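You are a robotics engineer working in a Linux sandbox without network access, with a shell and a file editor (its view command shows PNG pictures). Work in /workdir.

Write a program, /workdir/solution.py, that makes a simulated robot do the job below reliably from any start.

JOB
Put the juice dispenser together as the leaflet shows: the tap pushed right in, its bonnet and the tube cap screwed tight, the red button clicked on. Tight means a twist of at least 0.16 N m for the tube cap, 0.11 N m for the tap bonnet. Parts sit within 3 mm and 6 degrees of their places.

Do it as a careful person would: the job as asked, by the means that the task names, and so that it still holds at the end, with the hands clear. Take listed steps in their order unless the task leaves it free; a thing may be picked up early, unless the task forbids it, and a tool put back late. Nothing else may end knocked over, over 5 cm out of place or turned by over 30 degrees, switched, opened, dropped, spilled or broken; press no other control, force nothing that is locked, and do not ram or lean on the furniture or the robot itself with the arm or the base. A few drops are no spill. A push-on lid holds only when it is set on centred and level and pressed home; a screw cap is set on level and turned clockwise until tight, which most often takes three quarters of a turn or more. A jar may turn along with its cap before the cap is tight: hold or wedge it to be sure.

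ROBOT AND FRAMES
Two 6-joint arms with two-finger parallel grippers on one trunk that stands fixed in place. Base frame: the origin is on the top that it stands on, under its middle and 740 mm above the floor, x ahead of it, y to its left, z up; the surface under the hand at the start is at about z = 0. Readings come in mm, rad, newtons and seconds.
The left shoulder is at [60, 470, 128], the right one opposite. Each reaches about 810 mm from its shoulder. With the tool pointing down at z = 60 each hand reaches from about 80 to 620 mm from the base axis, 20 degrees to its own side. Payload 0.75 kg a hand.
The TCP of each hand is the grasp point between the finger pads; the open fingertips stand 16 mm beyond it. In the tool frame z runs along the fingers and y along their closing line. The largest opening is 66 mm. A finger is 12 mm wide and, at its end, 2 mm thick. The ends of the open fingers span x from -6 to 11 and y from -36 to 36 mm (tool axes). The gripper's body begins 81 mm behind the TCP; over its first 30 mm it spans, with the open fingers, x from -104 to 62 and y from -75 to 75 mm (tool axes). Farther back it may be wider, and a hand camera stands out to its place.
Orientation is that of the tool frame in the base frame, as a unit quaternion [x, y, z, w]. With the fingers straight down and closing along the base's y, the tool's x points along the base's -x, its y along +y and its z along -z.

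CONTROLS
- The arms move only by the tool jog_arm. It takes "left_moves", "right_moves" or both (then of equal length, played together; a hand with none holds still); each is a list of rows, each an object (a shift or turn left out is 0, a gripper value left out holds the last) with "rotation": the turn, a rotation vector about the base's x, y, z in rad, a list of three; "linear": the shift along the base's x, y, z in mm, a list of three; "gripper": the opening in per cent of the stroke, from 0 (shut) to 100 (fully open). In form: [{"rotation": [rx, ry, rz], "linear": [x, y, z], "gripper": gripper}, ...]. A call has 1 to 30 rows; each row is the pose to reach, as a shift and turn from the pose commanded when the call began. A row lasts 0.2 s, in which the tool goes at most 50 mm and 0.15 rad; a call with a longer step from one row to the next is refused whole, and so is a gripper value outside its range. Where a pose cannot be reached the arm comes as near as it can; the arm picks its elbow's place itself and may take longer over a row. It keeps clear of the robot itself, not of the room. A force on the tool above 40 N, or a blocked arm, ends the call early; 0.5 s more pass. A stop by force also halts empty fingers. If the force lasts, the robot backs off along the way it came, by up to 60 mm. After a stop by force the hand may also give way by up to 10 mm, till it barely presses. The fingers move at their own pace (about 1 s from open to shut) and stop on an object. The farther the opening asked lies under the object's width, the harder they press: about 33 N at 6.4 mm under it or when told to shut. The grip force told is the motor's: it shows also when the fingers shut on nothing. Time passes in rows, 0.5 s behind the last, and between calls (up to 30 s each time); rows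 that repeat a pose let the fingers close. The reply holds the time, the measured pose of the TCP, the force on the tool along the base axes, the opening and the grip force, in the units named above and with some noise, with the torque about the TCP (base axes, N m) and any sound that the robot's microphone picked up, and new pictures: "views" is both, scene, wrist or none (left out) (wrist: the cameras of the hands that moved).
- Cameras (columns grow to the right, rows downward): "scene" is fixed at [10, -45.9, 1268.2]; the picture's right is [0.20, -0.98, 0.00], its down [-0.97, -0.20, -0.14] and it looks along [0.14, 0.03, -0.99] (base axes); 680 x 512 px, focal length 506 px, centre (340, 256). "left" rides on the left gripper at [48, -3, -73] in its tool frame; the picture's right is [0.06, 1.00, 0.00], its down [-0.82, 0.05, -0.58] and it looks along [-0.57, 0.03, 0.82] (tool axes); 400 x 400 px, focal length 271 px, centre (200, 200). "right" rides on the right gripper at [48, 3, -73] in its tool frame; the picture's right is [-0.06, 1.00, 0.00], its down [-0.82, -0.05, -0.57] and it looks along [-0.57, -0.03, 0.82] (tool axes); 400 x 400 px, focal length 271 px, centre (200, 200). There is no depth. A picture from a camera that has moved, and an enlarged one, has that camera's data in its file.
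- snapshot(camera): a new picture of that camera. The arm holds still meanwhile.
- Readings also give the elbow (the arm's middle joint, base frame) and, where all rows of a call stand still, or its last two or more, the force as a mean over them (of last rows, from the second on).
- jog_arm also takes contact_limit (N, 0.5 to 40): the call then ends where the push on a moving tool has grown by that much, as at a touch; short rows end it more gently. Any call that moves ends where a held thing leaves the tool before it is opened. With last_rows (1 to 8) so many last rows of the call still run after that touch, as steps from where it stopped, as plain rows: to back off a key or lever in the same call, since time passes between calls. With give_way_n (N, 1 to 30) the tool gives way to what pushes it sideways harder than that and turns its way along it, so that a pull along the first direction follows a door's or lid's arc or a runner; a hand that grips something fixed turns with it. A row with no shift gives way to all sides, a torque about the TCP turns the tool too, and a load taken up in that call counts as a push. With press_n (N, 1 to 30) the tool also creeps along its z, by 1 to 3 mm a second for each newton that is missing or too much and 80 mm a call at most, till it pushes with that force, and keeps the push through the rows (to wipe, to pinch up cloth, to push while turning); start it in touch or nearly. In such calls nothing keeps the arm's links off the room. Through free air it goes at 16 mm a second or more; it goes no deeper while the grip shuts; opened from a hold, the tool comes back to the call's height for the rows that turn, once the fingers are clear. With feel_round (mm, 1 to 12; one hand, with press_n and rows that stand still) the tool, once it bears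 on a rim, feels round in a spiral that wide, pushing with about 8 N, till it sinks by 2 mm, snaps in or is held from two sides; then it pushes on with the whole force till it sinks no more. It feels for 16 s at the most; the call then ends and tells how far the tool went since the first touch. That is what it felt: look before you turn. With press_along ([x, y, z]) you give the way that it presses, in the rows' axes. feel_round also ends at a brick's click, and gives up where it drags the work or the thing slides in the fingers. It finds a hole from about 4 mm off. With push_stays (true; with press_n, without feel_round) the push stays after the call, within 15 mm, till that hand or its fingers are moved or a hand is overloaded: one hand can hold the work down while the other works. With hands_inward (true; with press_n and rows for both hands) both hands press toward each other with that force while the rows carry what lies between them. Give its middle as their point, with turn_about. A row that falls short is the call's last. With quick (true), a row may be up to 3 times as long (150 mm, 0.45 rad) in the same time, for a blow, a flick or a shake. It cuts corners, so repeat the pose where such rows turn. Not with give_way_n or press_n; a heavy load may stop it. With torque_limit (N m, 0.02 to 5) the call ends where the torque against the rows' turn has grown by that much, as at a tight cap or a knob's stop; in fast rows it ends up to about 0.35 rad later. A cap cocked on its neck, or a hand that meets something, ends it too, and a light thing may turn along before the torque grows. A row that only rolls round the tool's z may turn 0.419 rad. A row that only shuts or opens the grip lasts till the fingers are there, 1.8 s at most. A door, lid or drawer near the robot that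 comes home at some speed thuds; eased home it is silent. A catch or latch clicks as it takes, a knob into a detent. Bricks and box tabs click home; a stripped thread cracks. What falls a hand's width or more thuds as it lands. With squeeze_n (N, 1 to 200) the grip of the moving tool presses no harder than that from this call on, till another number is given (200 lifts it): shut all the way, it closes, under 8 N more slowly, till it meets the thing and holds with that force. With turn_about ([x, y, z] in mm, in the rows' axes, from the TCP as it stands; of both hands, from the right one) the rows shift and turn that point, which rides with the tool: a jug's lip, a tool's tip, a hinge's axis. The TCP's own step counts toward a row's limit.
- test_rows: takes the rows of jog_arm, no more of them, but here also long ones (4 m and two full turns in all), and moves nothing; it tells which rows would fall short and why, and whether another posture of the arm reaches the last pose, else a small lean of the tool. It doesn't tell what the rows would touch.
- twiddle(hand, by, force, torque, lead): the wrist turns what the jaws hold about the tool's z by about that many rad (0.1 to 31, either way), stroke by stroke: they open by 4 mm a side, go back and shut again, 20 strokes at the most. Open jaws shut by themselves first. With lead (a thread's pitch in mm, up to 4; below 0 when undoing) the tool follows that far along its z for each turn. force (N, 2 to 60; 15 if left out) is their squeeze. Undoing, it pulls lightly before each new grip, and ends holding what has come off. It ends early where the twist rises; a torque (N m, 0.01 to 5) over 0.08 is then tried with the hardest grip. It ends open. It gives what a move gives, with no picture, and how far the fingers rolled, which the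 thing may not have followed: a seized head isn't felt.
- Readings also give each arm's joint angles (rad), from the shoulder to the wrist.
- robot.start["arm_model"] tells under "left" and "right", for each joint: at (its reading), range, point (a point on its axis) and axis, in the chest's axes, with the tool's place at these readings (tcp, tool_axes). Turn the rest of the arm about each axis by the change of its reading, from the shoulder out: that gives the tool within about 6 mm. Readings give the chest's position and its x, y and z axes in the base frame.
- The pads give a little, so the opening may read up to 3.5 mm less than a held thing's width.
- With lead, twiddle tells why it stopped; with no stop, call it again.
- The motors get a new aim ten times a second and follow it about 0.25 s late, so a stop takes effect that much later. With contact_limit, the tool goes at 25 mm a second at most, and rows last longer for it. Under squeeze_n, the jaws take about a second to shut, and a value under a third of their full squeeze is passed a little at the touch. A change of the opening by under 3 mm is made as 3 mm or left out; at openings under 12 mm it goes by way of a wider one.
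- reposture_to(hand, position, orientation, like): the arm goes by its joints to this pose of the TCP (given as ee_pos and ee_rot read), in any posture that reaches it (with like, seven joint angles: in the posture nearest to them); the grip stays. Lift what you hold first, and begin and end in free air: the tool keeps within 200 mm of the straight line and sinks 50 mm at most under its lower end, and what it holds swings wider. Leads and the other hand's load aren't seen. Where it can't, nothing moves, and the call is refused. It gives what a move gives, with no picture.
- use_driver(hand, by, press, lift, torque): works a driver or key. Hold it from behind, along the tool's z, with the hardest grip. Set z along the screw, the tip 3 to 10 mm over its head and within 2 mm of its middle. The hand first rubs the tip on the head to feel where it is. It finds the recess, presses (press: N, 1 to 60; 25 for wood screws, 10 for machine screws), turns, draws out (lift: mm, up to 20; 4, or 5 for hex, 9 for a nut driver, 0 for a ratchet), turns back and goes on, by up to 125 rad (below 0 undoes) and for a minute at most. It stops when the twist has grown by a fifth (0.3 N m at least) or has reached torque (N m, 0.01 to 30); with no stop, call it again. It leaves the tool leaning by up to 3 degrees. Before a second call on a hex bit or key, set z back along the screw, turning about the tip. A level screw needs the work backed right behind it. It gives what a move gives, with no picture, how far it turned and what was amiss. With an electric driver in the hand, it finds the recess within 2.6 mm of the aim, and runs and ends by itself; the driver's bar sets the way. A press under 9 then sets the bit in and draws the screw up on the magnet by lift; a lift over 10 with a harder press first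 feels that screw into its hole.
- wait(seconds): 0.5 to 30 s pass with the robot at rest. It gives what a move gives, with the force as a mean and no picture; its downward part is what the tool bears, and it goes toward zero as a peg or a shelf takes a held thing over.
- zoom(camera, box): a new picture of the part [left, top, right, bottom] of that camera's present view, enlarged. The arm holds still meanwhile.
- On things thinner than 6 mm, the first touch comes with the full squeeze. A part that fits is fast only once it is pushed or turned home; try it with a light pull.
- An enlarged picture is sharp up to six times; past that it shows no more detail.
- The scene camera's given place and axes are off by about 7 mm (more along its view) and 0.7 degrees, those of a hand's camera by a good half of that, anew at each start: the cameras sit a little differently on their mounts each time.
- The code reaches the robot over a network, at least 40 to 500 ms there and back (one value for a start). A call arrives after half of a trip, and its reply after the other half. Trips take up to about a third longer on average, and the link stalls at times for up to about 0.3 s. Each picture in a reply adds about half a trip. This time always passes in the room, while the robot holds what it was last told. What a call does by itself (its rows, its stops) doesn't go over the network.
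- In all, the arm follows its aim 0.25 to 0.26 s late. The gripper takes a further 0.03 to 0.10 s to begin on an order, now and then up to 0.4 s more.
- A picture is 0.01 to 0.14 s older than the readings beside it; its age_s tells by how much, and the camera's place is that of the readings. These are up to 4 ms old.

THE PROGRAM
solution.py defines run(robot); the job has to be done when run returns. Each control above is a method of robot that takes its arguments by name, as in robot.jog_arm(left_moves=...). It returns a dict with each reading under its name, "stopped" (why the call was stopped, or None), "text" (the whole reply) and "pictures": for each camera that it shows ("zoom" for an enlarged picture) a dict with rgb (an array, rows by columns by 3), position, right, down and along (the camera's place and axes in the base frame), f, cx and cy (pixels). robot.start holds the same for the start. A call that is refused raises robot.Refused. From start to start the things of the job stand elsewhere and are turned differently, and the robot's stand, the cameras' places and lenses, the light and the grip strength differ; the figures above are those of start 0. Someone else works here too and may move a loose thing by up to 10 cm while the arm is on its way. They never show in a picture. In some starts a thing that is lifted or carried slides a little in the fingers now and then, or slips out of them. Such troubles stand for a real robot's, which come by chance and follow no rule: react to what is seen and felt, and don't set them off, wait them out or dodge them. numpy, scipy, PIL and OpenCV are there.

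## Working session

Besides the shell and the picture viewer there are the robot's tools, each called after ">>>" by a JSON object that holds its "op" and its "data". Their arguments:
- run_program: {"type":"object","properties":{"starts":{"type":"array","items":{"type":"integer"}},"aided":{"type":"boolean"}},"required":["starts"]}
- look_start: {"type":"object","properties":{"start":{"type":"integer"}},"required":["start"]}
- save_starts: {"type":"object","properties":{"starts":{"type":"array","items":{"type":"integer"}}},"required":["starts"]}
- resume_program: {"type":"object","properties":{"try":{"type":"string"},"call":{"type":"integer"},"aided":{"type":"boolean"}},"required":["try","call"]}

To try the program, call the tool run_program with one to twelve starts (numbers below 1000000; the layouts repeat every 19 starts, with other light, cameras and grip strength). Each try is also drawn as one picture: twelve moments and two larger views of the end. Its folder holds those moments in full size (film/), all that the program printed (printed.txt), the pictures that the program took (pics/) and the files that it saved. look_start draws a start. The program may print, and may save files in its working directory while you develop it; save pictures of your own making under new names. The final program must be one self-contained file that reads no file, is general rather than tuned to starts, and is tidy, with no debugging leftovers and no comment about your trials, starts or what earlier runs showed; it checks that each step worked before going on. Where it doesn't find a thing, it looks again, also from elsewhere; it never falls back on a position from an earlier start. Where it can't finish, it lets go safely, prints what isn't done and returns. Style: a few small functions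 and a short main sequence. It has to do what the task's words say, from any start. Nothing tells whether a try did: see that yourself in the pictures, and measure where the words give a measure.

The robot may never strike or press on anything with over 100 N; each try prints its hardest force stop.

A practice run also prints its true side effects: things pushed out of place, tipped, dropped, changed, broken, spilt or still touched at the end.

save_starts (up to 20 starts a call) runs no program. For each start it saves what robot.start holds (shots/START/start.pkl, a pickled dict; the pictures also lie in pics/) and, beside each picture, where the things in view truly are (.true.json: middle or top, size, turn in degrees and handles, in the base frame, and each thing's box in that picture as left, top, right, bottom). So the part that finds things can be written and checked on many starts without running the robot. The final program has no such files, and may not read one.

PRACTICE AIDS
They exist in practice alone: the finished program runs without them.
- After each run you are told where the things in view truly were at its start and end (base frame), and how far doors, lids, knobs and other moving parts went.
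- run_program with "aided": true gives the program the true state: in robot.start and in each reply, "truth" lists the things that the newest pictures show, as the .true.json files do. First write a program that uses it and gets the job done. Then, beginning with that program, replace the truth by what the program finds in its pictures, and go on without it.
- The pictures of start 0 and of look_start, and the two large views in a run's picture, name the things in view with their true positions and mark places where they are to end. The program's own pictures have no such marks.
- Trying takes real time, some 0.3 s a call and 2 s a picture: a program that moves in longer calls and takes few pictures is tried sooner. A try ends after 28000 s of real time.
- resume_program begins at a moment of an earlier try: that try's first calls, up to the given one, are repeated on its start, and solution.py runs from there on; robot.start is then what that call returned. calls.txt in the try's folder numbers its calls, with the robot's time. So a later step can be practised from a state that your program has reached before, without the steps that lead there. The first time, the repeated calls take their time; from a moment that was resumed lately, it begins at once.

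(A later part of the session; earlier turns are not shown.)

```bash
cd /workdir; cat src/f_handling.py src/h_main.py
```

```text
# ---------------------------------------------------------------- picking up and putting down

LIFT = np.array([30 * UP, 60 * UP])
# A way to carry a thing: its effort, the arm, the tool's pose on the thing, and the thing's turn at the goal.
Plan = namedtuple('Plan', 'cost arm grasp spin')


def opening(thing, extra):
    return min(FULL_GAP, max(thing.handle.width + extra, 16))


def open_side(thing, pose):
    """The side that the fingers come from: above, or through the mouth of the tank, however that lies."""
    return pose[:3, Z] if thing.name == 'tank' else UP


def effort(cell, arm, poses, offsets, gap, but=(), load=None):
    """How awkward it is to be at each pose and at these offsets from it; infinite where it cannot be."""
    q = joints_for(arm.side, np.stack([poses] + [shift(*offset) @ poses for offset in offsets], 1))
    free = slack(q).min(1)
    free[np.abs(q - q[:, :1]).max((1, 2)) > 1] = -1
    cost, ok = np.full(len(poses), np.inf), free > 0
    if ok.any():
        room = cell.clearance(arm, q[ok], gap, but, load, 5).min(1)
        cost[ok] = (np.where(room > 0, np.interp(room, (0, 6, 15), (4, 0.7, 0)), np.inf)
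                    + 4 * np.maximum(0.35 - free[ok], 0) + 0.1 * np.abs(q[ok, 0, 5]))
    return cost + sum(3 * (norm(q[:, 0] - posture, axis=1) < 0.5) for posture in arm.balked)


def best_turn(cell, arm, thing, pose, grasps, offsets, gap):
    """For each grasp the least effort with the thing at this pose, and the turn of the thing that gives it."""
    spins = thing.handle.turns
    cost = effort(cell, arm, ((pose @ spins)[None] @ grasps[:, None]).reshape(-1, 4, 4), offsets, gap, [thing])
    cost = cost.reshape(len(grasps), -1)
    return cost.min(1), spins[cost.argmin(1)]


def plan_carry(cell, arm, thing, start, goal, offsets):
    """How the arm best takes the thing from one pose to another."""
    grasps, extra = thing.handle.grasps, 22
    if apart(start, goal)[0] < 20:
        start, extra = shift(*(goal - start)[:3, 3]) @ start, 2
    take, firsts = best_turn(cell, arm, thing, start, grasps, np.outer((30, 60), open_side(thing, start)), opening(thing, extra))
    bring, lasts = best_turn(cell, arm, thing, goal, grasps, offsets, opening(thing, 4))
    lean, slant = (np.arccos((-(start @ firsts @ grasps)[:, Z, :3] @ way).clip(-1, 1)) for way in (UP, FREE_SIGHT))
    cost = take + bring + 2 * lean + slant + 0.01 * np.abs(grasps[:, X, 3])
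    k = cost.argmin()
    return Plan(cost[k], arm, firsts[k] @ grasps[k], lasts[k] @ inv(firsts[k]))


def best_carry(cell, thing, start, goal, offsets, arms=None):
    return min((plan_carry(cell, arm, thing, start, goal, offsets) for arm in arms or cell.arms), key=lambda plan: plan.cost)


def spot(cell, arm, thing, yaw=0.12):
    """Measures a resting thing from where the hand is, allowing for its having shifted and turned."""
    cell.focus = thing
    cell.expect(thing, thing.pose, on_table(thing.pose, 50 * yaw, yaw))
    thing.misses = 0 if cell.sight(cell.hand_view(arm), thing) else thing.misses + 1
    if thing.misses:
        raise Trouble(f'the {thing.name} is not where it was')


def check_hold(cell, view, arm):
    if not (arm.grips and cell.sight_held(view, arm)):
        raise Trouble(f'the {arm.held.name} is not properly in the hand')


def seize(cell, arm, thing, grasp):
    """Closes in on the thing by sight and grips it."""
    cramped = cell.clearance(arm, joints_for(arm.side, thing.pose @ grasp), opening(thing, 22), [thing]) < 0
    way = open_side(thing, thing.pose)
    cell.travel(arm, shift(*60 * way) @ thing.pose @ grasp, opening(thing, 10 if cramped else 22))
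    for height in 25, 0:
        spot(cell, arm, thing)
        arm.glide(shift(*(height + 5) * way) @ thing.pose @ grasp)
        arm.settle(shift(*height * way) @ thing.pose @ grasp, (1.5, 1.5, 6) if height else (0.8, 0.8, 1.2))
    if apart(arm.pose, thing.pose @ grasp)[0] > 4:
        arm.balked.append(arm.joints)
        raise Trouble(f'the {arm.name} hand does not get down to the {thing.name}')
    grip = inv(arm.pose) @ thing.pose
    arm.set_gap(0)
    arm.held, arm.grip, thing.base, thing.disturbed = thing, grip, None, True


def pick(cell, arm, thing, grasp):
    seize(cell, arm, thing, grasp)
    arm.glide(shift(z=40) @ arm.pose)
    check_hold(cell, cell.hand_view(arm), arm)


def release(cell, arm, height, centred=None):
    """Opens the fingers a little and draws them off, first returning to a pose in which they are centred if one is given."""
    thing = arm.held
    arm.relax()
    arm.held = None
    arm.set_gap(opening(thing, 10))
    cell.expect(thing, thing.pose, spread(2, 1.5, 0.02, 0.03))
    if centred is not None:
        arm.settle(centred, (2, 2, 1))
    arm.glide(shift(*height * arm.way_out) @ arm.pose, 8)


def put_down(cell, arm, pose, tilt=0.0):
    """Sets the held thing on the table, which levels it if it comes down tilted."""
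    thing = arm.held
    cell.travel(arm, shift(z=35 + 50 * abs(tilt)) @ pose @ inv(arm.grip) @ swing(tilt))
    cell.sight_held(cell.hand_view(arm), arm)
    tool = pose @ inv(arm.grip) @ swing(tilt)
    arm.glide(shift(z=8) @ tool, 6)
    arm.slide(shift(z=1) @ tool, -UP)
    arm.push(tool, -UP, arm.force[Z] + 4, 5)
    release(cell, arm, 50)
    cell.put(thing, pose)
    spot(cell, arm, thing)
    cell.travel(arm, REST)


def free_spots(cell, thing, remoteness, keep_off=()):
    """Spots of the table that are well clear for the thing and not remote."""
    spots = table_grid([(80, -400), (500, 401)], 20).reshape(-1, 3)
    obstacles = [(other.model, other.pose) for other in cell.known(but=[thing])] + list(keep_off)
    obstacles += [(ARM_BASE, shift(*shoulder)) for shoulder in SHOULDER.values()]
    room = np.min([distance(model, pose, spots + 5 * UP) for model, pose in obstacles], axis=0) - EXTENT[thing.name]
    cost = np.where(room > 35, remoteness(spots) - np.minimum(room, 90), np.inf)
    for _ in range(6):
        if np.isfinite(cost.min()):
            spot = spots[cost.argmin()]
            cost[norm(spots - spot, axis=1) < 45] = np.inf
            yield shift(*spot)


def free_poses(cell, thing, remoteness, keep_off=()):
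    """Poses in which the thing could rest on free spots."""
    rests = LOOKS[thing.name][0]
    likeness = rests[:, Z, :3] @ (thing.pose[Z, :3] + 2 * UP)
    rests = rests[((likeness > likeness.max() - 0.01) | (thing.name == 'plunger')) & (rests[:, Z, 3] < 20)]
    return [spot @ rest for spot in free_spots(cell, thing, remoteness, keep_off) for rest in rests[::max(1, len(rests) // 9)]]


def move(cell, thing, choices):
    """Takes a thing to the best of several places on the table, each given after the effort that it will cause later."""
    for thing.handle in [HANDLES[thing.name]] + SPARE_HANDLES.get(thing.name, []):
        least, best = np.inf, None
        for later, pose in sorted(choices, key=lambda choice: choice[0]):
            if later + 1 < least:
                plan = best_carry(cell, thing, thing.pose, pose, LIFT)
                if plan.cost + later < least:
                    least, best, goal = plan.cost + later, plan, pose @ plan.spin
        if best:
            pick(cell, best.arm, thing, best.grasp)
            return put_down(cell, best.arm, goal)
    raise Trouble(f'no arm can move the {thing.name} as needed')


def move_aside(cell, thing, keep_off):
    """Takes a loose thing to a free spot nearby that is clear of the given bodies."""
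    poses = free_poses(cell, thing, lambda spots: norm(spots - thing.pose[:3, 3], axis=1), keep_off)
    move(cell, thing, [(apart(pose, thing.pose)[0] / 150, pose) for pose in poses])


def lay_by(cell, arm):
    """Sets the held thing on a free spot in front of the arm."""
    thing, handy = arm.held, np.array([260, 240 * arm.side, 0])
    poses = np.array([pose @ spin for pose in free_poses(cell, thing, lambda spots: norm(spots - handy, axis=1))
                      for spin in thing.handle.turns])
    for tilt in 0, 0.15, -0.15, 0.3, -0.3, 0.5, -0.5, 0.7, -0.7:
        cost = effort(cell, arm, poses @ inv(arm.grip) @ swing(tilt), LIFT, opening(thing, 10), [thing])
        if cost.min() < 4:
            return put_down(cell, arm, poses[cost.argmin()], tilt)
    raise Trouble(f'there is no place to lay the {thing.name} down')


def turn_up(cell, thing):
    """Rights a fallen cap by a quarter turn, or else takes it to where there is room for that."""
    thing.handle = SPARE_HANDLES[thing.name][0]
    rests = [rest for rest in (*LOOKS[thing.name][0][::9], FLIPS[thing.name]) if -0.5 < rest[Z, Z] - thing.pose[Z, Z] < 1.5]
    spots = free_spots(cell, thing, lambda spots: np.hypot(spots[:, X] - 250, np.abs(spots[:, Y]) - 170) / 3)
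    move(cell, thing, [(5 - 5 * rest[Z, Z] + min(best_carry(cell, thing, spot @ rest, spot, LIFT).cost, 9), spot @ rest)
                       for spot in spots for rest in rests])


def fetch(cell, thing, goal, offsets, arms):
    """Picks the thing up with the arm that brings it to the goal best, after laying it within that arm's reach."""
    for _ in range(4):
        if thing.name in CAPS and thing.pose[Z, Z] < 0.5:
            turn_up(cell, thing)
    for _ in range(3):
        thing.handle = HANDLES[thing.name]
        plan = best_carry(cell, thing, thing.pose, goal, offsets, arms)
        if np.isfinite(plan.cost):
            pick(cell, plan.arm, thing, plan.grasp)
            return plan
        poses = free_poses(cell, thing, lambda spots: np.hypot(spots[:, X] - 140, np.abs(spots[:, Y]) + 300))
        move(cell, thing, [(best_carry(cell, thing, pose, goal, offsets, arms).cost, pose) for pose in poses])
    raise Trouble(f'no arm can bring the {thing.name} to its place')


# ---------------------------------------------------------------- the job

def note_fall(cell, thing):
    """Notes where a part that has left the fingers comes down: in its own opening, or on whatever is below it."""
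    seat, pose, (beside, above, _, _) = SEATS[thing.name], thing.pose, misfit(cell, thing, 0)
    if beside < 3 and (above < seat.mouth or thing.name != 'tap'):
        pose = shift(z=(seat.rest - above) * seat_of(cell, thing)[1][Z]) @ pose
    else:
        while underside(thing, pose) > 1 and not touches(cell, thing, apply(pose, BULK[thing.name])):
            pose = shift(z=-1) @ pose
    cell.put(thing, pose)
    thing.misses = 1 if aloft(thing) else 2


def free_hands(cell):
    """Lays down what the hands still hold and parks the arms."""
    for arm in sorted(cell.arms, key=lambda arm: not arm.held):
        arm.relax()
        if not arm.grips:
            if arm.held:
                note_fall(cell, arm.held)
            arm.held = None
            arm.set_gap(arm.gap + 12)
        withdraw(cell, arm)
    for arm in cell.arms:
        if arm.held:
            lay_by(cell, arm)


def recover(cell):
    """Frees the hands after a mishap and finds the stand, the thing last handled and the tall loose things again."""
    free_hands(cell)
    stand, focus = cell.things['stand'], cell.focus
    cell.expect(stand, stand.pose, on_table(stand.pose, 10, 0.2))
    views = views_of(cell, nearest_arm(cell, stand), apply(stand.pose, np.array([0, -30, 80])), (300, 400), 2)
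    if not sum(cell.sight(view, stand) for view in views):
        find(cell, stand)
    park(cell)
    if cell.things['tube'].base and focus.name != 'lid':
        right_tube(cell, cell.things['tube'])
        park(cell)
    for thing in cell.known(but=[stand]):
        if thing is focus or thing.name in ('tank', 'tube') and not thing.base:
            locate(cell, thing)
            park(cell)


def persist(cell, action, thing):
    """Does a step and parks the arms, starting over when it goes wrong."""
    cell.focus = thing
    for attempt in range(8):
        try:
            if attempt:
                recover(cell)
            action(cell, thing)
            return park(cell)
        except Trouble as trouble:
            print(f'{thing.name}: {trouble}')
    raise Trouble(f'too much goes wrong with the {thing.name}')


STEPS = [('fit the drip pan', fit_in_stand, 'pan'), ('fit the drip grid', fit_in_stand, 'grid'),
         ('fit the cooling block', fit_in_stand, 'block'), ('bring the stand within reach', bring_near, 'stand'),
         ('fit the tank', fit, 'tank'), ('push the tap in', fit_tap, 'tap'), ('fit the plunger', fit, 'plunger'),
         ('set the bonnet on', fit, 'bonnet'), ('screw the bonnet tight', screw_bonnet, 'bonnet'),
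         ('click the button on', fit, 'button'), ('fit the ice tube', fit, 'tube'),
         ('set the cap on', fit, 'cap'), ('screw the cap tight', screw_cap, 'cap'),
         ('square the tap up', check_tap, 'tap'), ('put the lid on', fit, 'lid')]


def let_go(cell):
    """Frees the hands; what cannot be laid on a free spot is lowered onto whatever is below it."""
    with suppress(Trouble):
        free_hands(cell)
    for arm in cell.arms:
        with suppress(Trouble):
            if arm.held:
                arm.push(shift(z=-arm.pose[Z, 3]) @ arm.pose, -UP, 14, 0)
                release(cell, arm, 50)


def run(robot):
    cell, to_do = Cell(robot), list(STEPS)
    try:
        look_around(cell)
        while to_do:
            _, action, name = to_do[0]
            persist(cell, action, cell.things[name])
            to_do.pop(0)
    except Trouble as trouble:
        let_go(cell)
        print(f'Stopped: {trouble}. Not done:', ', '.join(step[0] for step in to_do))
```

```bash
cd /workdir; cat src/d_robot.py
```

```text
# ---------------------------------------------------------------- the arms

FULL_GAP = 66.0
# Cross-sections of a finger: z, lowest x, highest x, inner and outer face beyond the half gap.
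FINGER = np.array([(16, -3, 9, 0, 2), (8, -6, 12, 0.5, 5), (0, -8, 14, 1, 8), (-10, -12, 16, 2, 11), (-20, -15, 19, 2.5, 15),
                   (-30, -19, 23, 3, 20), (-40, -23, 27, 4, 25), (-52, -28, 35, 5, 28), (-62, -28, 33, 6, 28),
                   (-72, -20, 25, 6, 28)])
# Spheres (x, y, z, radius) that stand for the gripper's body and its cameras.
GRIPPER = np.array([(x, y, z, 10) for x in (-10, 14) for y in range(-68, 69, 17) for z in (-88, -98)]
                   + [(35, 0, -90, 8), (53, 0, -90, 17), (-50, 0, -128, 15), (-8, 0, -122, 36), (-8, 0, -160, 38), (0, 0, -200, 42)]
                   + [(x, y, z, 19) for x, z in ((-97, -119), (-80, -124)) for y in (-12, 12)], float)
COARSE = np.r_[0:8 * len(FINGER):7, -len(GRIPPER) - 14:0]
# The room around its own base that an arm keeps out of.
ARM_BASE = [Tube(116, -128, -44), Tube(55, -128, 50)]
# Errors that are not steered against, in free air and where the work itself guides the tool.
PLAY, GUIDED = np.repeat([0.1, 0.008], 3), np.repeat([1, 0.025], 3)
# How far each joint trails its command: by friction, and by more friction and sag for each mm of the hand's lever.
FRICTION = np.radians([0.08, 0.05, 0.08, 0.23, 0.25, 0.12])
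LOADED_FRICTION = np.radians([0, 0.00145, 0.0011, 0, 0, 0])
SAG = np.radians([0, 0.0023, 0.0017, 0.0046, 0.002, 0])


def lags(side, q):
    """The sag of each joint, and half the dead band that friction leaves between its command and its reading."""
    frames = chain(side, q)
    hand = (frames[4] + frames[6])[..., :3, 3] / 2
    levers = np.stack([np.cross(frames[j][..., :3, axis], hand - frames[j][..., :3, 3])[..., Z] * (-side if axis == Z else 1)
                       for j, axis in enumerate(AXES)], -1)
    return SAG * levers, FRICTION + LOADED_FRICTION * np.abs(levers)


def finger_corners(gap, side, grow=0.0):
    """Corners of one finger in the tool frame, four for each cross-section."""
    return np.array([[(x, side * (gap / 2 + y), z + grow) for x in (x0 - grow, x1 + grow) for y in (y0 - grow, y1 + grow)]
                     for z, x0, x1, y0, y1 in FINGER])


def between_fingers(gap):
    """The space that the camera sees in front of the fingers' inner faces."""
    return [Box((60, gap + 4, 40), shift(z=-24))]


class Arm:
    """One arm. Its methods take true poses and make up for calibration errors and joint friction."""

    def __init__(self, cell, name, side):
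        self.cell, self.name, self.side = cell, name, side
        self.held, self.grip, self.way_out, self.balked = None, None, UP, []
        self.read(cell.robot.start)
        self.bias = np.zeros(3)
        self.command = self.aim(self.q)
        self.lens = View(cell.robot.start['pictures'][name], self)

    def read(self, reply):
        self.reading = shift(*reply[self.name + '_ee_pos'])
        self.reading[:3, :3] = Rotation.from_quat(reply[self.name + '_ee_rot']).as_matrix()
        self.gap, self.force = reply[self.name + '_finger_gap'], np.array(reply[self.name + '_contact_force'])
        self.moment = np.array(reply[self.name + '_moment'])
        exact, told = joints_for(self.side, self.reading), np.delete(reply[self.name + '_joint angles'], 2)
        self.q = exact if np.abs(exact - told).max() < 0.5 else told

    def aim(self, q, ways=0):
        """The command that brings the readings to this posture, with the joints turning in these directions."""
        sag, band = lags(self.side, q)
        return shift(*self.bias) @ chain(self.side, q + sag + ways * band)[-1]

    @property
    def joints(self):
        return self.q + self.cell.survey.offsets(self.side)

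    @property
    def pose(self):
        return chain(self.side, self.joints)[-1]

    @property
    def load(self):
        return self.held and (self.held, self.grip)

    @property
    def grips(self):
        """Whether the fingers still rest on what they took."""
        return self.held and self.gap > max(self.held.handle.width - 6, 1)

    @property
    def point(self):
        """The working point in the tool frame: the origin of what is held, else the TCP."""
        return shift(*self.grip[:3, 3]) if self.held else np.eye(4)

    @property
    def other(self):
        return next(arm for arm in self.cell.arms if arm is not self)

    def spheres(self, q, gap):
        """Centres and radii of spheres that fill the arm, for one posture or many."""
        frames = chain(self.side, q)
        fingers = np.concatenate([finger_corners(gap, side).reshape(-1, 3) for side in (-1, 1)])
        shoulder, elbow, wrist = (frames[j][..., None, :3, 3] for j in (1, 2, 4))
        share = np.linspace(0, 1, 7)[:, None]
        centres = [apply(frames[-1], np.r_[fingers, GRIPPER[:, :3]]),
                   elbow + share * (wrist - elbow), elbow + 0.55 * share * (shoulder - elbow)]
        return np.concatenate(centres, -2), np.r_[np.zeros(len(fingers)), GRIPPER[:, 3], [38] * 7, [48] * 7]

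    def room_beside(self, q, other_q):
        """The room between this arm and the other one, less the margin that the robot insists on."""
        (own, radii), (others, sizes) = self.spheres(q, FULL_GAP), self.other.spheres(other_q, self.other.gap)
        gaps = norm(own[..., COARSE, None, :] - others[..., None, COARSE, :], axis=-1) - radii[COARSE, None] - sizes[COARSE]
        return gaps.min((-1, -2)) - 15

    def rows(self, poses):
        base = self.command
        return [{'linear': (pose[:3, 3] - base[:3, 3]).tolist(), 'rotation': to_vector(pose @ inv(base))[3:].tolist()}
                for pose in poses]

    def jog(self, poses, gap=None):
        """Commands poses as the motors read them; tells whether they were all within reach."""
        poses = [step for a, b in zip([self.command, *poses], poses) for step in between(a, b, 45, 0.14)]
        for first in range(0, len(poses), 30):
            batch = poses[first:first + 30]
            rows = self.rows(batch)
            if gap is not None:
                rows[0]['gripper'] = float(np.clip(100 * gap / FULL_GAP, 0, 100))
            reply = self.cell.call('jog_arm', **{self.name + '_moves': rows})
            if reply.get('stopped') or 'out of reach' in reply['text']:
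                self.command = self.aim(self.q)
                if reply.get('stopped'):
                    raise Trouble(reply['stopped'])
                return False
            self.command = batch[-1]
        return True

    def follow(self, path, pace=35, gap=None):
        """Goes through postures and learns from how far it ends beside the last; backs off where it meets the robot."""
        start, anchor, ways, poses = self.command, self.q, np.zeros(6), []
        for goal in np.array(path) - self.cell.survey.offsets(self.side):
            goal = np.where(np.abs(goal - anchor) > 0.0008, goal, anchor)
            ways = np.where(goal != anchor, np.sign(goal - anchor), ways)
            probe = chain(self.side, np.linspace(anchor, goal, 9))[-1]
            length, angle = np.max([apart(a, b) for a, b in zip(probe, probe[1:])], axis=0) * 8
            count = int(max(length / pace, angle / min(0.1, pace / 150))) + 1
            poses += list(self.aim(np.linspace(anchor, goal, count + 1)[1:], ways))
            anchor = goal
        if self.jog(poses + poses[-1:], gap):
            self.bias += np.clip(0.5 * (chain(self.side, anchor)[-1] - self.reading)[:3, 3], -3, 3)
        elif self.cell.cornered:
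            reached = np.argmin([np.dot(apart(pose, self.command), (1, 300)) for pose in poses])
            self.jog([start, *poses[:reached]][:-3:-1])

    def glide(self, goal, pace=12):
        """Moves the tool on a straight line through free air."""
        path = joints_for(self.side, np.array(between(self.pose, goal, pace, 0.08)))
        if np.isnan(path).any() or np.abs(np.diff(np.r_[[self.joints], path], axis=0)).max() > 1:
            raise Trouble(f'the {self.name} arm cannot go straight to its goal')
        self.follow(path, 1.3 * pace)

    def error(self, goal):
        """The shift and the turn, about the base's axes, that would take the tool's working point to the goal."""
        return np.r_[((goal - self.pose) @ self.point)[:3, 3], to_vector(goal @ inv(self.pose))[3:]]

    def corrected(self, motion):
        """The command with its working point shifted and turned."""
        return nudged(self.command @ self.point, motion) @ inv(self.point)

    def settle(self, goal, tolerance=(0.6, 0.6, 1.5)):
        """Creeps up to a pose, till it is within the tolerances along the base's axes."""
        tolerance = np.r_[tolerance, [0.015] * 3]
        for attempt in range(12):
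            error = self.error(goal)
            if (np.abs(error) < tolerance * (1 + attempt / 10)).all():
                break
            if not self.jog([self.corrected(0.8 * (error - error.clip(-PLAY, PLAY)))]):
                break

    def steer(self, goal, way, step, play=PLAY):
        """Advances the command by a step along the way, and toward the line through the goal."""
        error = self.error(goal)
        error[:3] -= error[:3] @ way * way
        return self.jog([self.corrected(0.7 * (error - error.clip(-play, play)) + np.r_[step * way, 0, 0, 0])])

    def slide(self, goal, way):
        """Advances the command by as much as the goal lies ahead, which presses only lightly on what is in the way."""
        ahead = self.error(goal)[:3] @ way
        for _ in range(int(np.ceil(ahead / 4))):
            self.steer(goal, way, ahead / np.ceil(ahead / 4))

    def push(self, goal, way, force, beyond, play=GUIDED):
        """Presses on along the line through the goal till the force is met, something snaps or the goal is well passed."""
        for _ in range(60):
            missing, strain = force + self.force @ way, apart(self.command, self.reading)[0]
            if missing < 0 or strain > 55 or self.error(goal)[:3] @ way < -beyond or self.cell.snapped:
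                break
            if not self.steer(goal, way, np.clip(0.4 * missing, 2.5, 6), play):
                break

    def bear(self, last, goal, force=None):
        """Takes what is gripped from one pose to the next, pressing along the tool if a force is given."""
        error, axis = self.error(last).reshape(2, 3), goal[:3, Z]
        deeper = error[0] @ axis
        error = 0.5 * (error - np.outer(error @ axis, axis))
        if force:
            error[0] += axis * np.clip(min(0.2 * (force + self.force @ axis), deeper + 9), -2, 2)
        self.jog([self.corrected(error.ravel()) @ inv(last) @ goal] * 3)

    def twist(self):
        """The torque against turning clockwise."""
        return -self.moment @ self.pose[:3, Z]

    def relax(self):
        """Takes the strain off the joints without moving."""
        self.jog(between(self.command, self.aim(self.q), 6, 0.03))

    def set_gap(self, gap):
        self.jog([self.command], gap)


# ---------------------------------------------------------------- the workplace

PADS = shift(z=10)
GRIP_PLAY = np.array([1, 0.8, 1, 0.008, 0.05, 0.015])
# What may have become of a grip: how far the thing has slid and swung, how much it has moved besides, and how unlikely that is.
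SLIGHT_SLIPS = [(0, 0, 0.05, 0), (0, 0, 1, 0.02), (3, 0, 2, 0.09), (8, 0, 2, 0.13), (14, 0, 2, 0.16),
                (0, 0.22, 1.3, 0.08), (0, -0.22, 1.3, 0.08)]
GROSS_SLIPS = [(slid, side * swung, 2, slid / 100) for slid in (0, 5, 11) for swung in (0.22, 0.45, 0.7) for side in (-1, 1)]
SLOW_TO_SWING = ('plunger', *CAPS)


def swing(angle):
    """A turn about the line between the pads, in the tool frame."""
    return PADS @ turn(Y, angle) @ inv(PADS)


class Thing:
    """A thing with its pose, its place in the survey, and the thing that it sits in."""

    def __init__(self, name):
        self.name, self.model, self.handle = name, MODELS[name], HANDLES.get(name)
        self.round = name in HANDLES and len(self.handle.turns) > 2
        self.pose = self.place = self.base = None
        self.disturbed, self.misses, self.ruled_out = False, 0, []

    @property
    def colours(self):
        return {**LOOKS[self.name][1], **(SHEEN.get(self.name, {}) if self.disturbed else {})}


class Cell:
    """The robot, what it knows about the things, and ways to look and to move among them."""

    def __init__(self, robot):
        self.robot, self.survey = robot, Survey()
        self.things = {name: Thing(name) for name in MODELS}
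        self.things['pole'].pose = self.things['clutter'].pose = np.eye(4)
        self.arms = self.left, self.right = Arm(self, 'left', 1), Arm(self, 'right', -1)
        self.random, self.focus = np.random.default_rng(0), None
        self.snapped = self.cornered = False

    def call(self, control, **arguments):
        try:
            reply = getattr(self.robot, control)(**arguments)
        except self.robot.Refused as refusal:
            raise Trouble(f'refused: {refusal}') from None
        for arm in self.arms:
            if arm.name + '_ee_pos' in reply:
                arm.read(reply)
            if arm.held:
                arm.held.pose = arm.pose @ arm.grip
        self.snapped, self.cornered = 'snap' in reply['text'].partition('heard')[2], 'would meet' in reply['text']
        return reply

    def put(self, thing, pose):
        """Notes a thing's new pose; what sits in it goes along."""
        if thing.round and thing.pose is not None:
            pose = pose @ turn(Z, -heading(inv(thing.pose) @ pose))
        for other in self.things.values():
            if other.base is thing and thing.pose is not None:
                self.put(other, pose @ inv(thing.pose) @ other.pose)
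        thing.pose = pose

    def expect(self, thing, pose, covariance):
        """Notes that a thing now rests about there."""
        self.put(thing, pose)
        thing.place = self.survey.add_place(pose, covariance)

    def hand_view(self, arm, point=None, zoom=1):
        """A new picture from the hand with the fingers masked, which may be enlarged about a point."""
        lens, mount = arm.lens, self.survey.mount(arm.lens.stance)
        if zoom == 1:
            view = arm.lens = View(self.call('snapshot', camera=arm.name)['pictures'][arm.name], arm)
        else:
            half = lens.size / 2 / zoom
            middle = np.clip(lens.pixels(apply(inv(arm.pose @ mount), point)), half, lens.size - half)
            box = np.r_[middle - half, middle + half].astype(int).tolist()
            view = View(self.call('zoom', camera=arm.name, box=box)['pictures']['zoom'], arm)
        view.jaws = between_fingers(arm.gap), inv(mount)
        for side in -1, 1:
            corners = apply(inv(mount), finger_corners(arm.gap, side, 1.2))
            for a, b in zip(corners[:8], corners[1:]):
                view.cover(np.r_[a, b])
        return view

    def known(self, but=()):
        return [thing for thing in self.things.values() if thing.pose is not None and thing not in but]

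    def in_view(self, view, thing, pose):
        """The share of a thing that the view would show at this pose; notes in the view what stands in the way."""
        into = inv(self.survey.camera(view.stance)[0])
        view.blockers = [(other.model, into @ other.pose) for other in self.known(but=[thing, self.things['clutter']])]
        return view.shows(apply(into @ pose, SURFACE[thing.name])).mean()

    def match(self, view, thing, guess, covariance):
        self.in_view(view, thing, np.eye(4))
        return best_fit(view, thing.model, guess, covariance, 0 if thing.round else EXTENT[thing.name],
                        LOOKALIKES.get(thing.name, []))

    def sight(self, view, thing):
        """Measures a resting thing in a view; tells whether it was there."""
        fit = self.match(view, thing, *self.survey.predict(view.stance, thing.place))
        if fit.score < 0.4 * CLARITY.get(thing.name, 1) or fit.surprise > 6:
            return False
        self.survey.sightings.append((view.stance, thing.place, fit))
        self.survey.solve()
        self.put(thing, self.survey.camera(view.stance)[0] @ fit.pose)
        return True

    def sight_held(self, view, arm):
        """Measures how the held thing sits in the fingers, where it may have slipped; tells whether it was there."""
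        thing, mount, carry = arm.held, self.survey.mount(view.stance), adjoint(inv(arm.grip) @ PADS)
        down, clarity = -arm.pose[Z, :3] * (1, 0, 1), CLARITY.get(thing.name, 1)
        tips = np.array([(x, side * arm.gap / 2, 13) for x in (-3, 3, 9) for side in (-1, 1)])
        for slips, least in (SLIGHT_SLIPS, 0.35), (GROSS_SLIPS, 0.43):
            fits = {}
            for slid, swung, size, doubt in slips:
                grip = shift(*slid * down) @ swing(swung) @ arm.grip
                play = carry * np.minimum(size, (2, 1, 2, 1, 2, 1)) * GRIP_PLAY
                if not slid or distance(thing.model, grip, tips).min() < 1.5:
                    fit = self.match(view, thing, inv(mount) @ grip, play @ play.T)
                    fits[fit] = doubt + abs(swung) * (thing.name in SLOW_TO_SWING)
            fit = max(fits, key=lambda fit: fit.merit() - fits[fit] * clarity)
            if fit.merit() > least * clarity:
                arm.grip = mount @ fit.pose
                thing.pose = arm.pose @ arm.grip
                return True
        return False

    def clearance(self, arm, q, gap=None, but=(), load=None, padding=0):
        """The least distance from the arm, padded but for the fingers, and from a load (thing, grip) to everything else."""
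        gap = arm.gap if gap is None else gap
        centres, radii = arm.spheres(q, gap)
        radii = radii + padding * (radii > 0)
        room = np.min(centres[..., Z] - radii + np.clip(15 + 5 * centres[..., Z], 0, 15) * (radii == 0), axis=-1)
        for places, spare in (centres, 10), (arm.spheres(q - self.survey.offsets(arm.side), gap)[0], 0):
            room = np.minimum(room, np.min((distance(ARM_BASE, shift(*SHOULDER[arm.side]), places) - radii)[..., :-14], -1) + spare)
        if load:
            points = apply(load[1], SURFACE[load[0].name])
            centres = np.concatenate([centres, apply(chain(arm.side, q)[-1], points)], -2)
            radii, but = np.r_[radii, np.zeros(len(points))], [*but, load[0]]
            room = np.minimum(room, np.min(centres[..., -len(points):, Z], axis=-1))
        for thing in self.known(but):
            extent = EXTENT[thing.name] + 120 * norm(thing.pose[:2, Z])
            near = norm(centres[..., :2] - thing.pose[:2, 3], axis=-1) - radii < extent + 40
            if near.any():
                gaps = np.full(near.shape, 40.0)
                gaps[near] = distance(thing.model, thing.pose, centres[near]) - np.broadcast_to(radii, near.shape)[near]
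                room = np.minimum(room, gaps.min(-1))
        return np.min([room, arm.room_beside(q, arm.other.joints), outreach(q) - 60], axis=0)

    def waypoints(self, arm, ends):
        """Random postures: above and behind the two ends, between them, and drawn back toward the shoulder."""
        exits = np.repeat(chain(arm.side, ends)[-1], 30, axis=0)
        scatter, back = self.random.uniform(0, (0.6, 1.5), (60, 2)).T[..., None]
        ways = UP + scatter * self.random.normal(size=(60, 3)) - back * exits[:, :3, Z]
        exits[:, :3, 3] += ways * self.random.uniform(15, 90, (60, 1))
        share, back, fold, scatter = self.random.uniform((-0.4, -0.1, -0.5, 0), (1.4, 1, 0.9, 0.8), (400, 4)).T
        nodes = ends[0] + share.clip(0, 1)[:, None] * (ends[1] - ends[0]) + self.random.normal(size=(400, 6)) * scatter[:, None] ** 3
        nodes[:, [1, 2, 4]] += np.c_[-back, fold, back - fold] * np.sqrt(scatter)[:, None]
        exits = joints_for(arm.side, exits)
        return np.r_[[REST], exits[slack(exits) > 0], nodes.clip(LOWEST, HIGHEST)]

    def route(self, arm, goal, gap, margin):
        """The shortest chain of postures to the goal that keeps the margin, if a random roadmap holds one."""
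        ends, load = np.array([arm.joints, goal]), arm.load
        tips, rooms = chain(arm.side, ends)[-1][:, :3, 3], self.clearance(arm, ends, gap, load=load) - 2

        def clear(q):
            needed = rooms + margin / 90 * norm(chain(arm.side, q)[-1][:, None, :3, 3] - tips, axis=2)
            return self.clearance(arm, q, gap, load=load) > np.minimum(needed.min(1), margin)

        def passable(a, b):
            return clear(np.linspace(a, b, int(np.abs(b - a).max() / 0.04) + 2)).all()

        if passable(*ends):
            return [goal]
        nodes = self.waypoints(arm, ends)
        nodes = np.r_[ends, nodes[clear(nodes)][:180]]
        costs, tested = norm((nodes[:, None] - nodes) * (1, 1, 1, 0.7, 0.7, 0.3), axis=2) ** 2 + 0.05, set()
        for _ in range(150):
            before, way = dijkstra(costs, indices=1, return_predecessors=True)[1], [0]
            while way[-1] != 1 and before[0] >= 0:
                way.append(before[way[-1]])
            edges = list(zip(way, way[1:]))
            for a, b in set(edges) - tested:
                tested |= {(a, b), (b, a)}
                if not passable(nodes[a], nodes[b]):
                    costs[a, b] = costs[b, a] = np.inf
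            if all(np.isfinite(costs[edge]) for edge in edges):
                path = []
                while len(way) > 1:
                    way = way[next(k for k in range(len(way) - 1, 0, -1) if k == 1 or passable(nodes[way[0]], nodes[way[k]])):]
                    path.append(nodes[way[0]])
                return path

    def travel(self, arm, goal, gap=None):
        """Takes the arm to a posture, or to a pose, through free air."""
        q = goal if goal.ndim == 1 else joints_for(arm.side, goal)
        if slack(q) < -0.1:
            raise Trouble(f'the {arm.name} arm cannot reach its goal')
        path = next(filter(None, (self.route(arm, q, max(arm.gap, gap or 0), margin) for margin in (22, 16, 12, 8, 8, 5))), None)
        if not path:
            raise Trouble(f'the {arm.name} arm finds no free way')
        arm.way_out = UP
        arm.follow(path, 25 if arm.held else 35, gap=gap)
```

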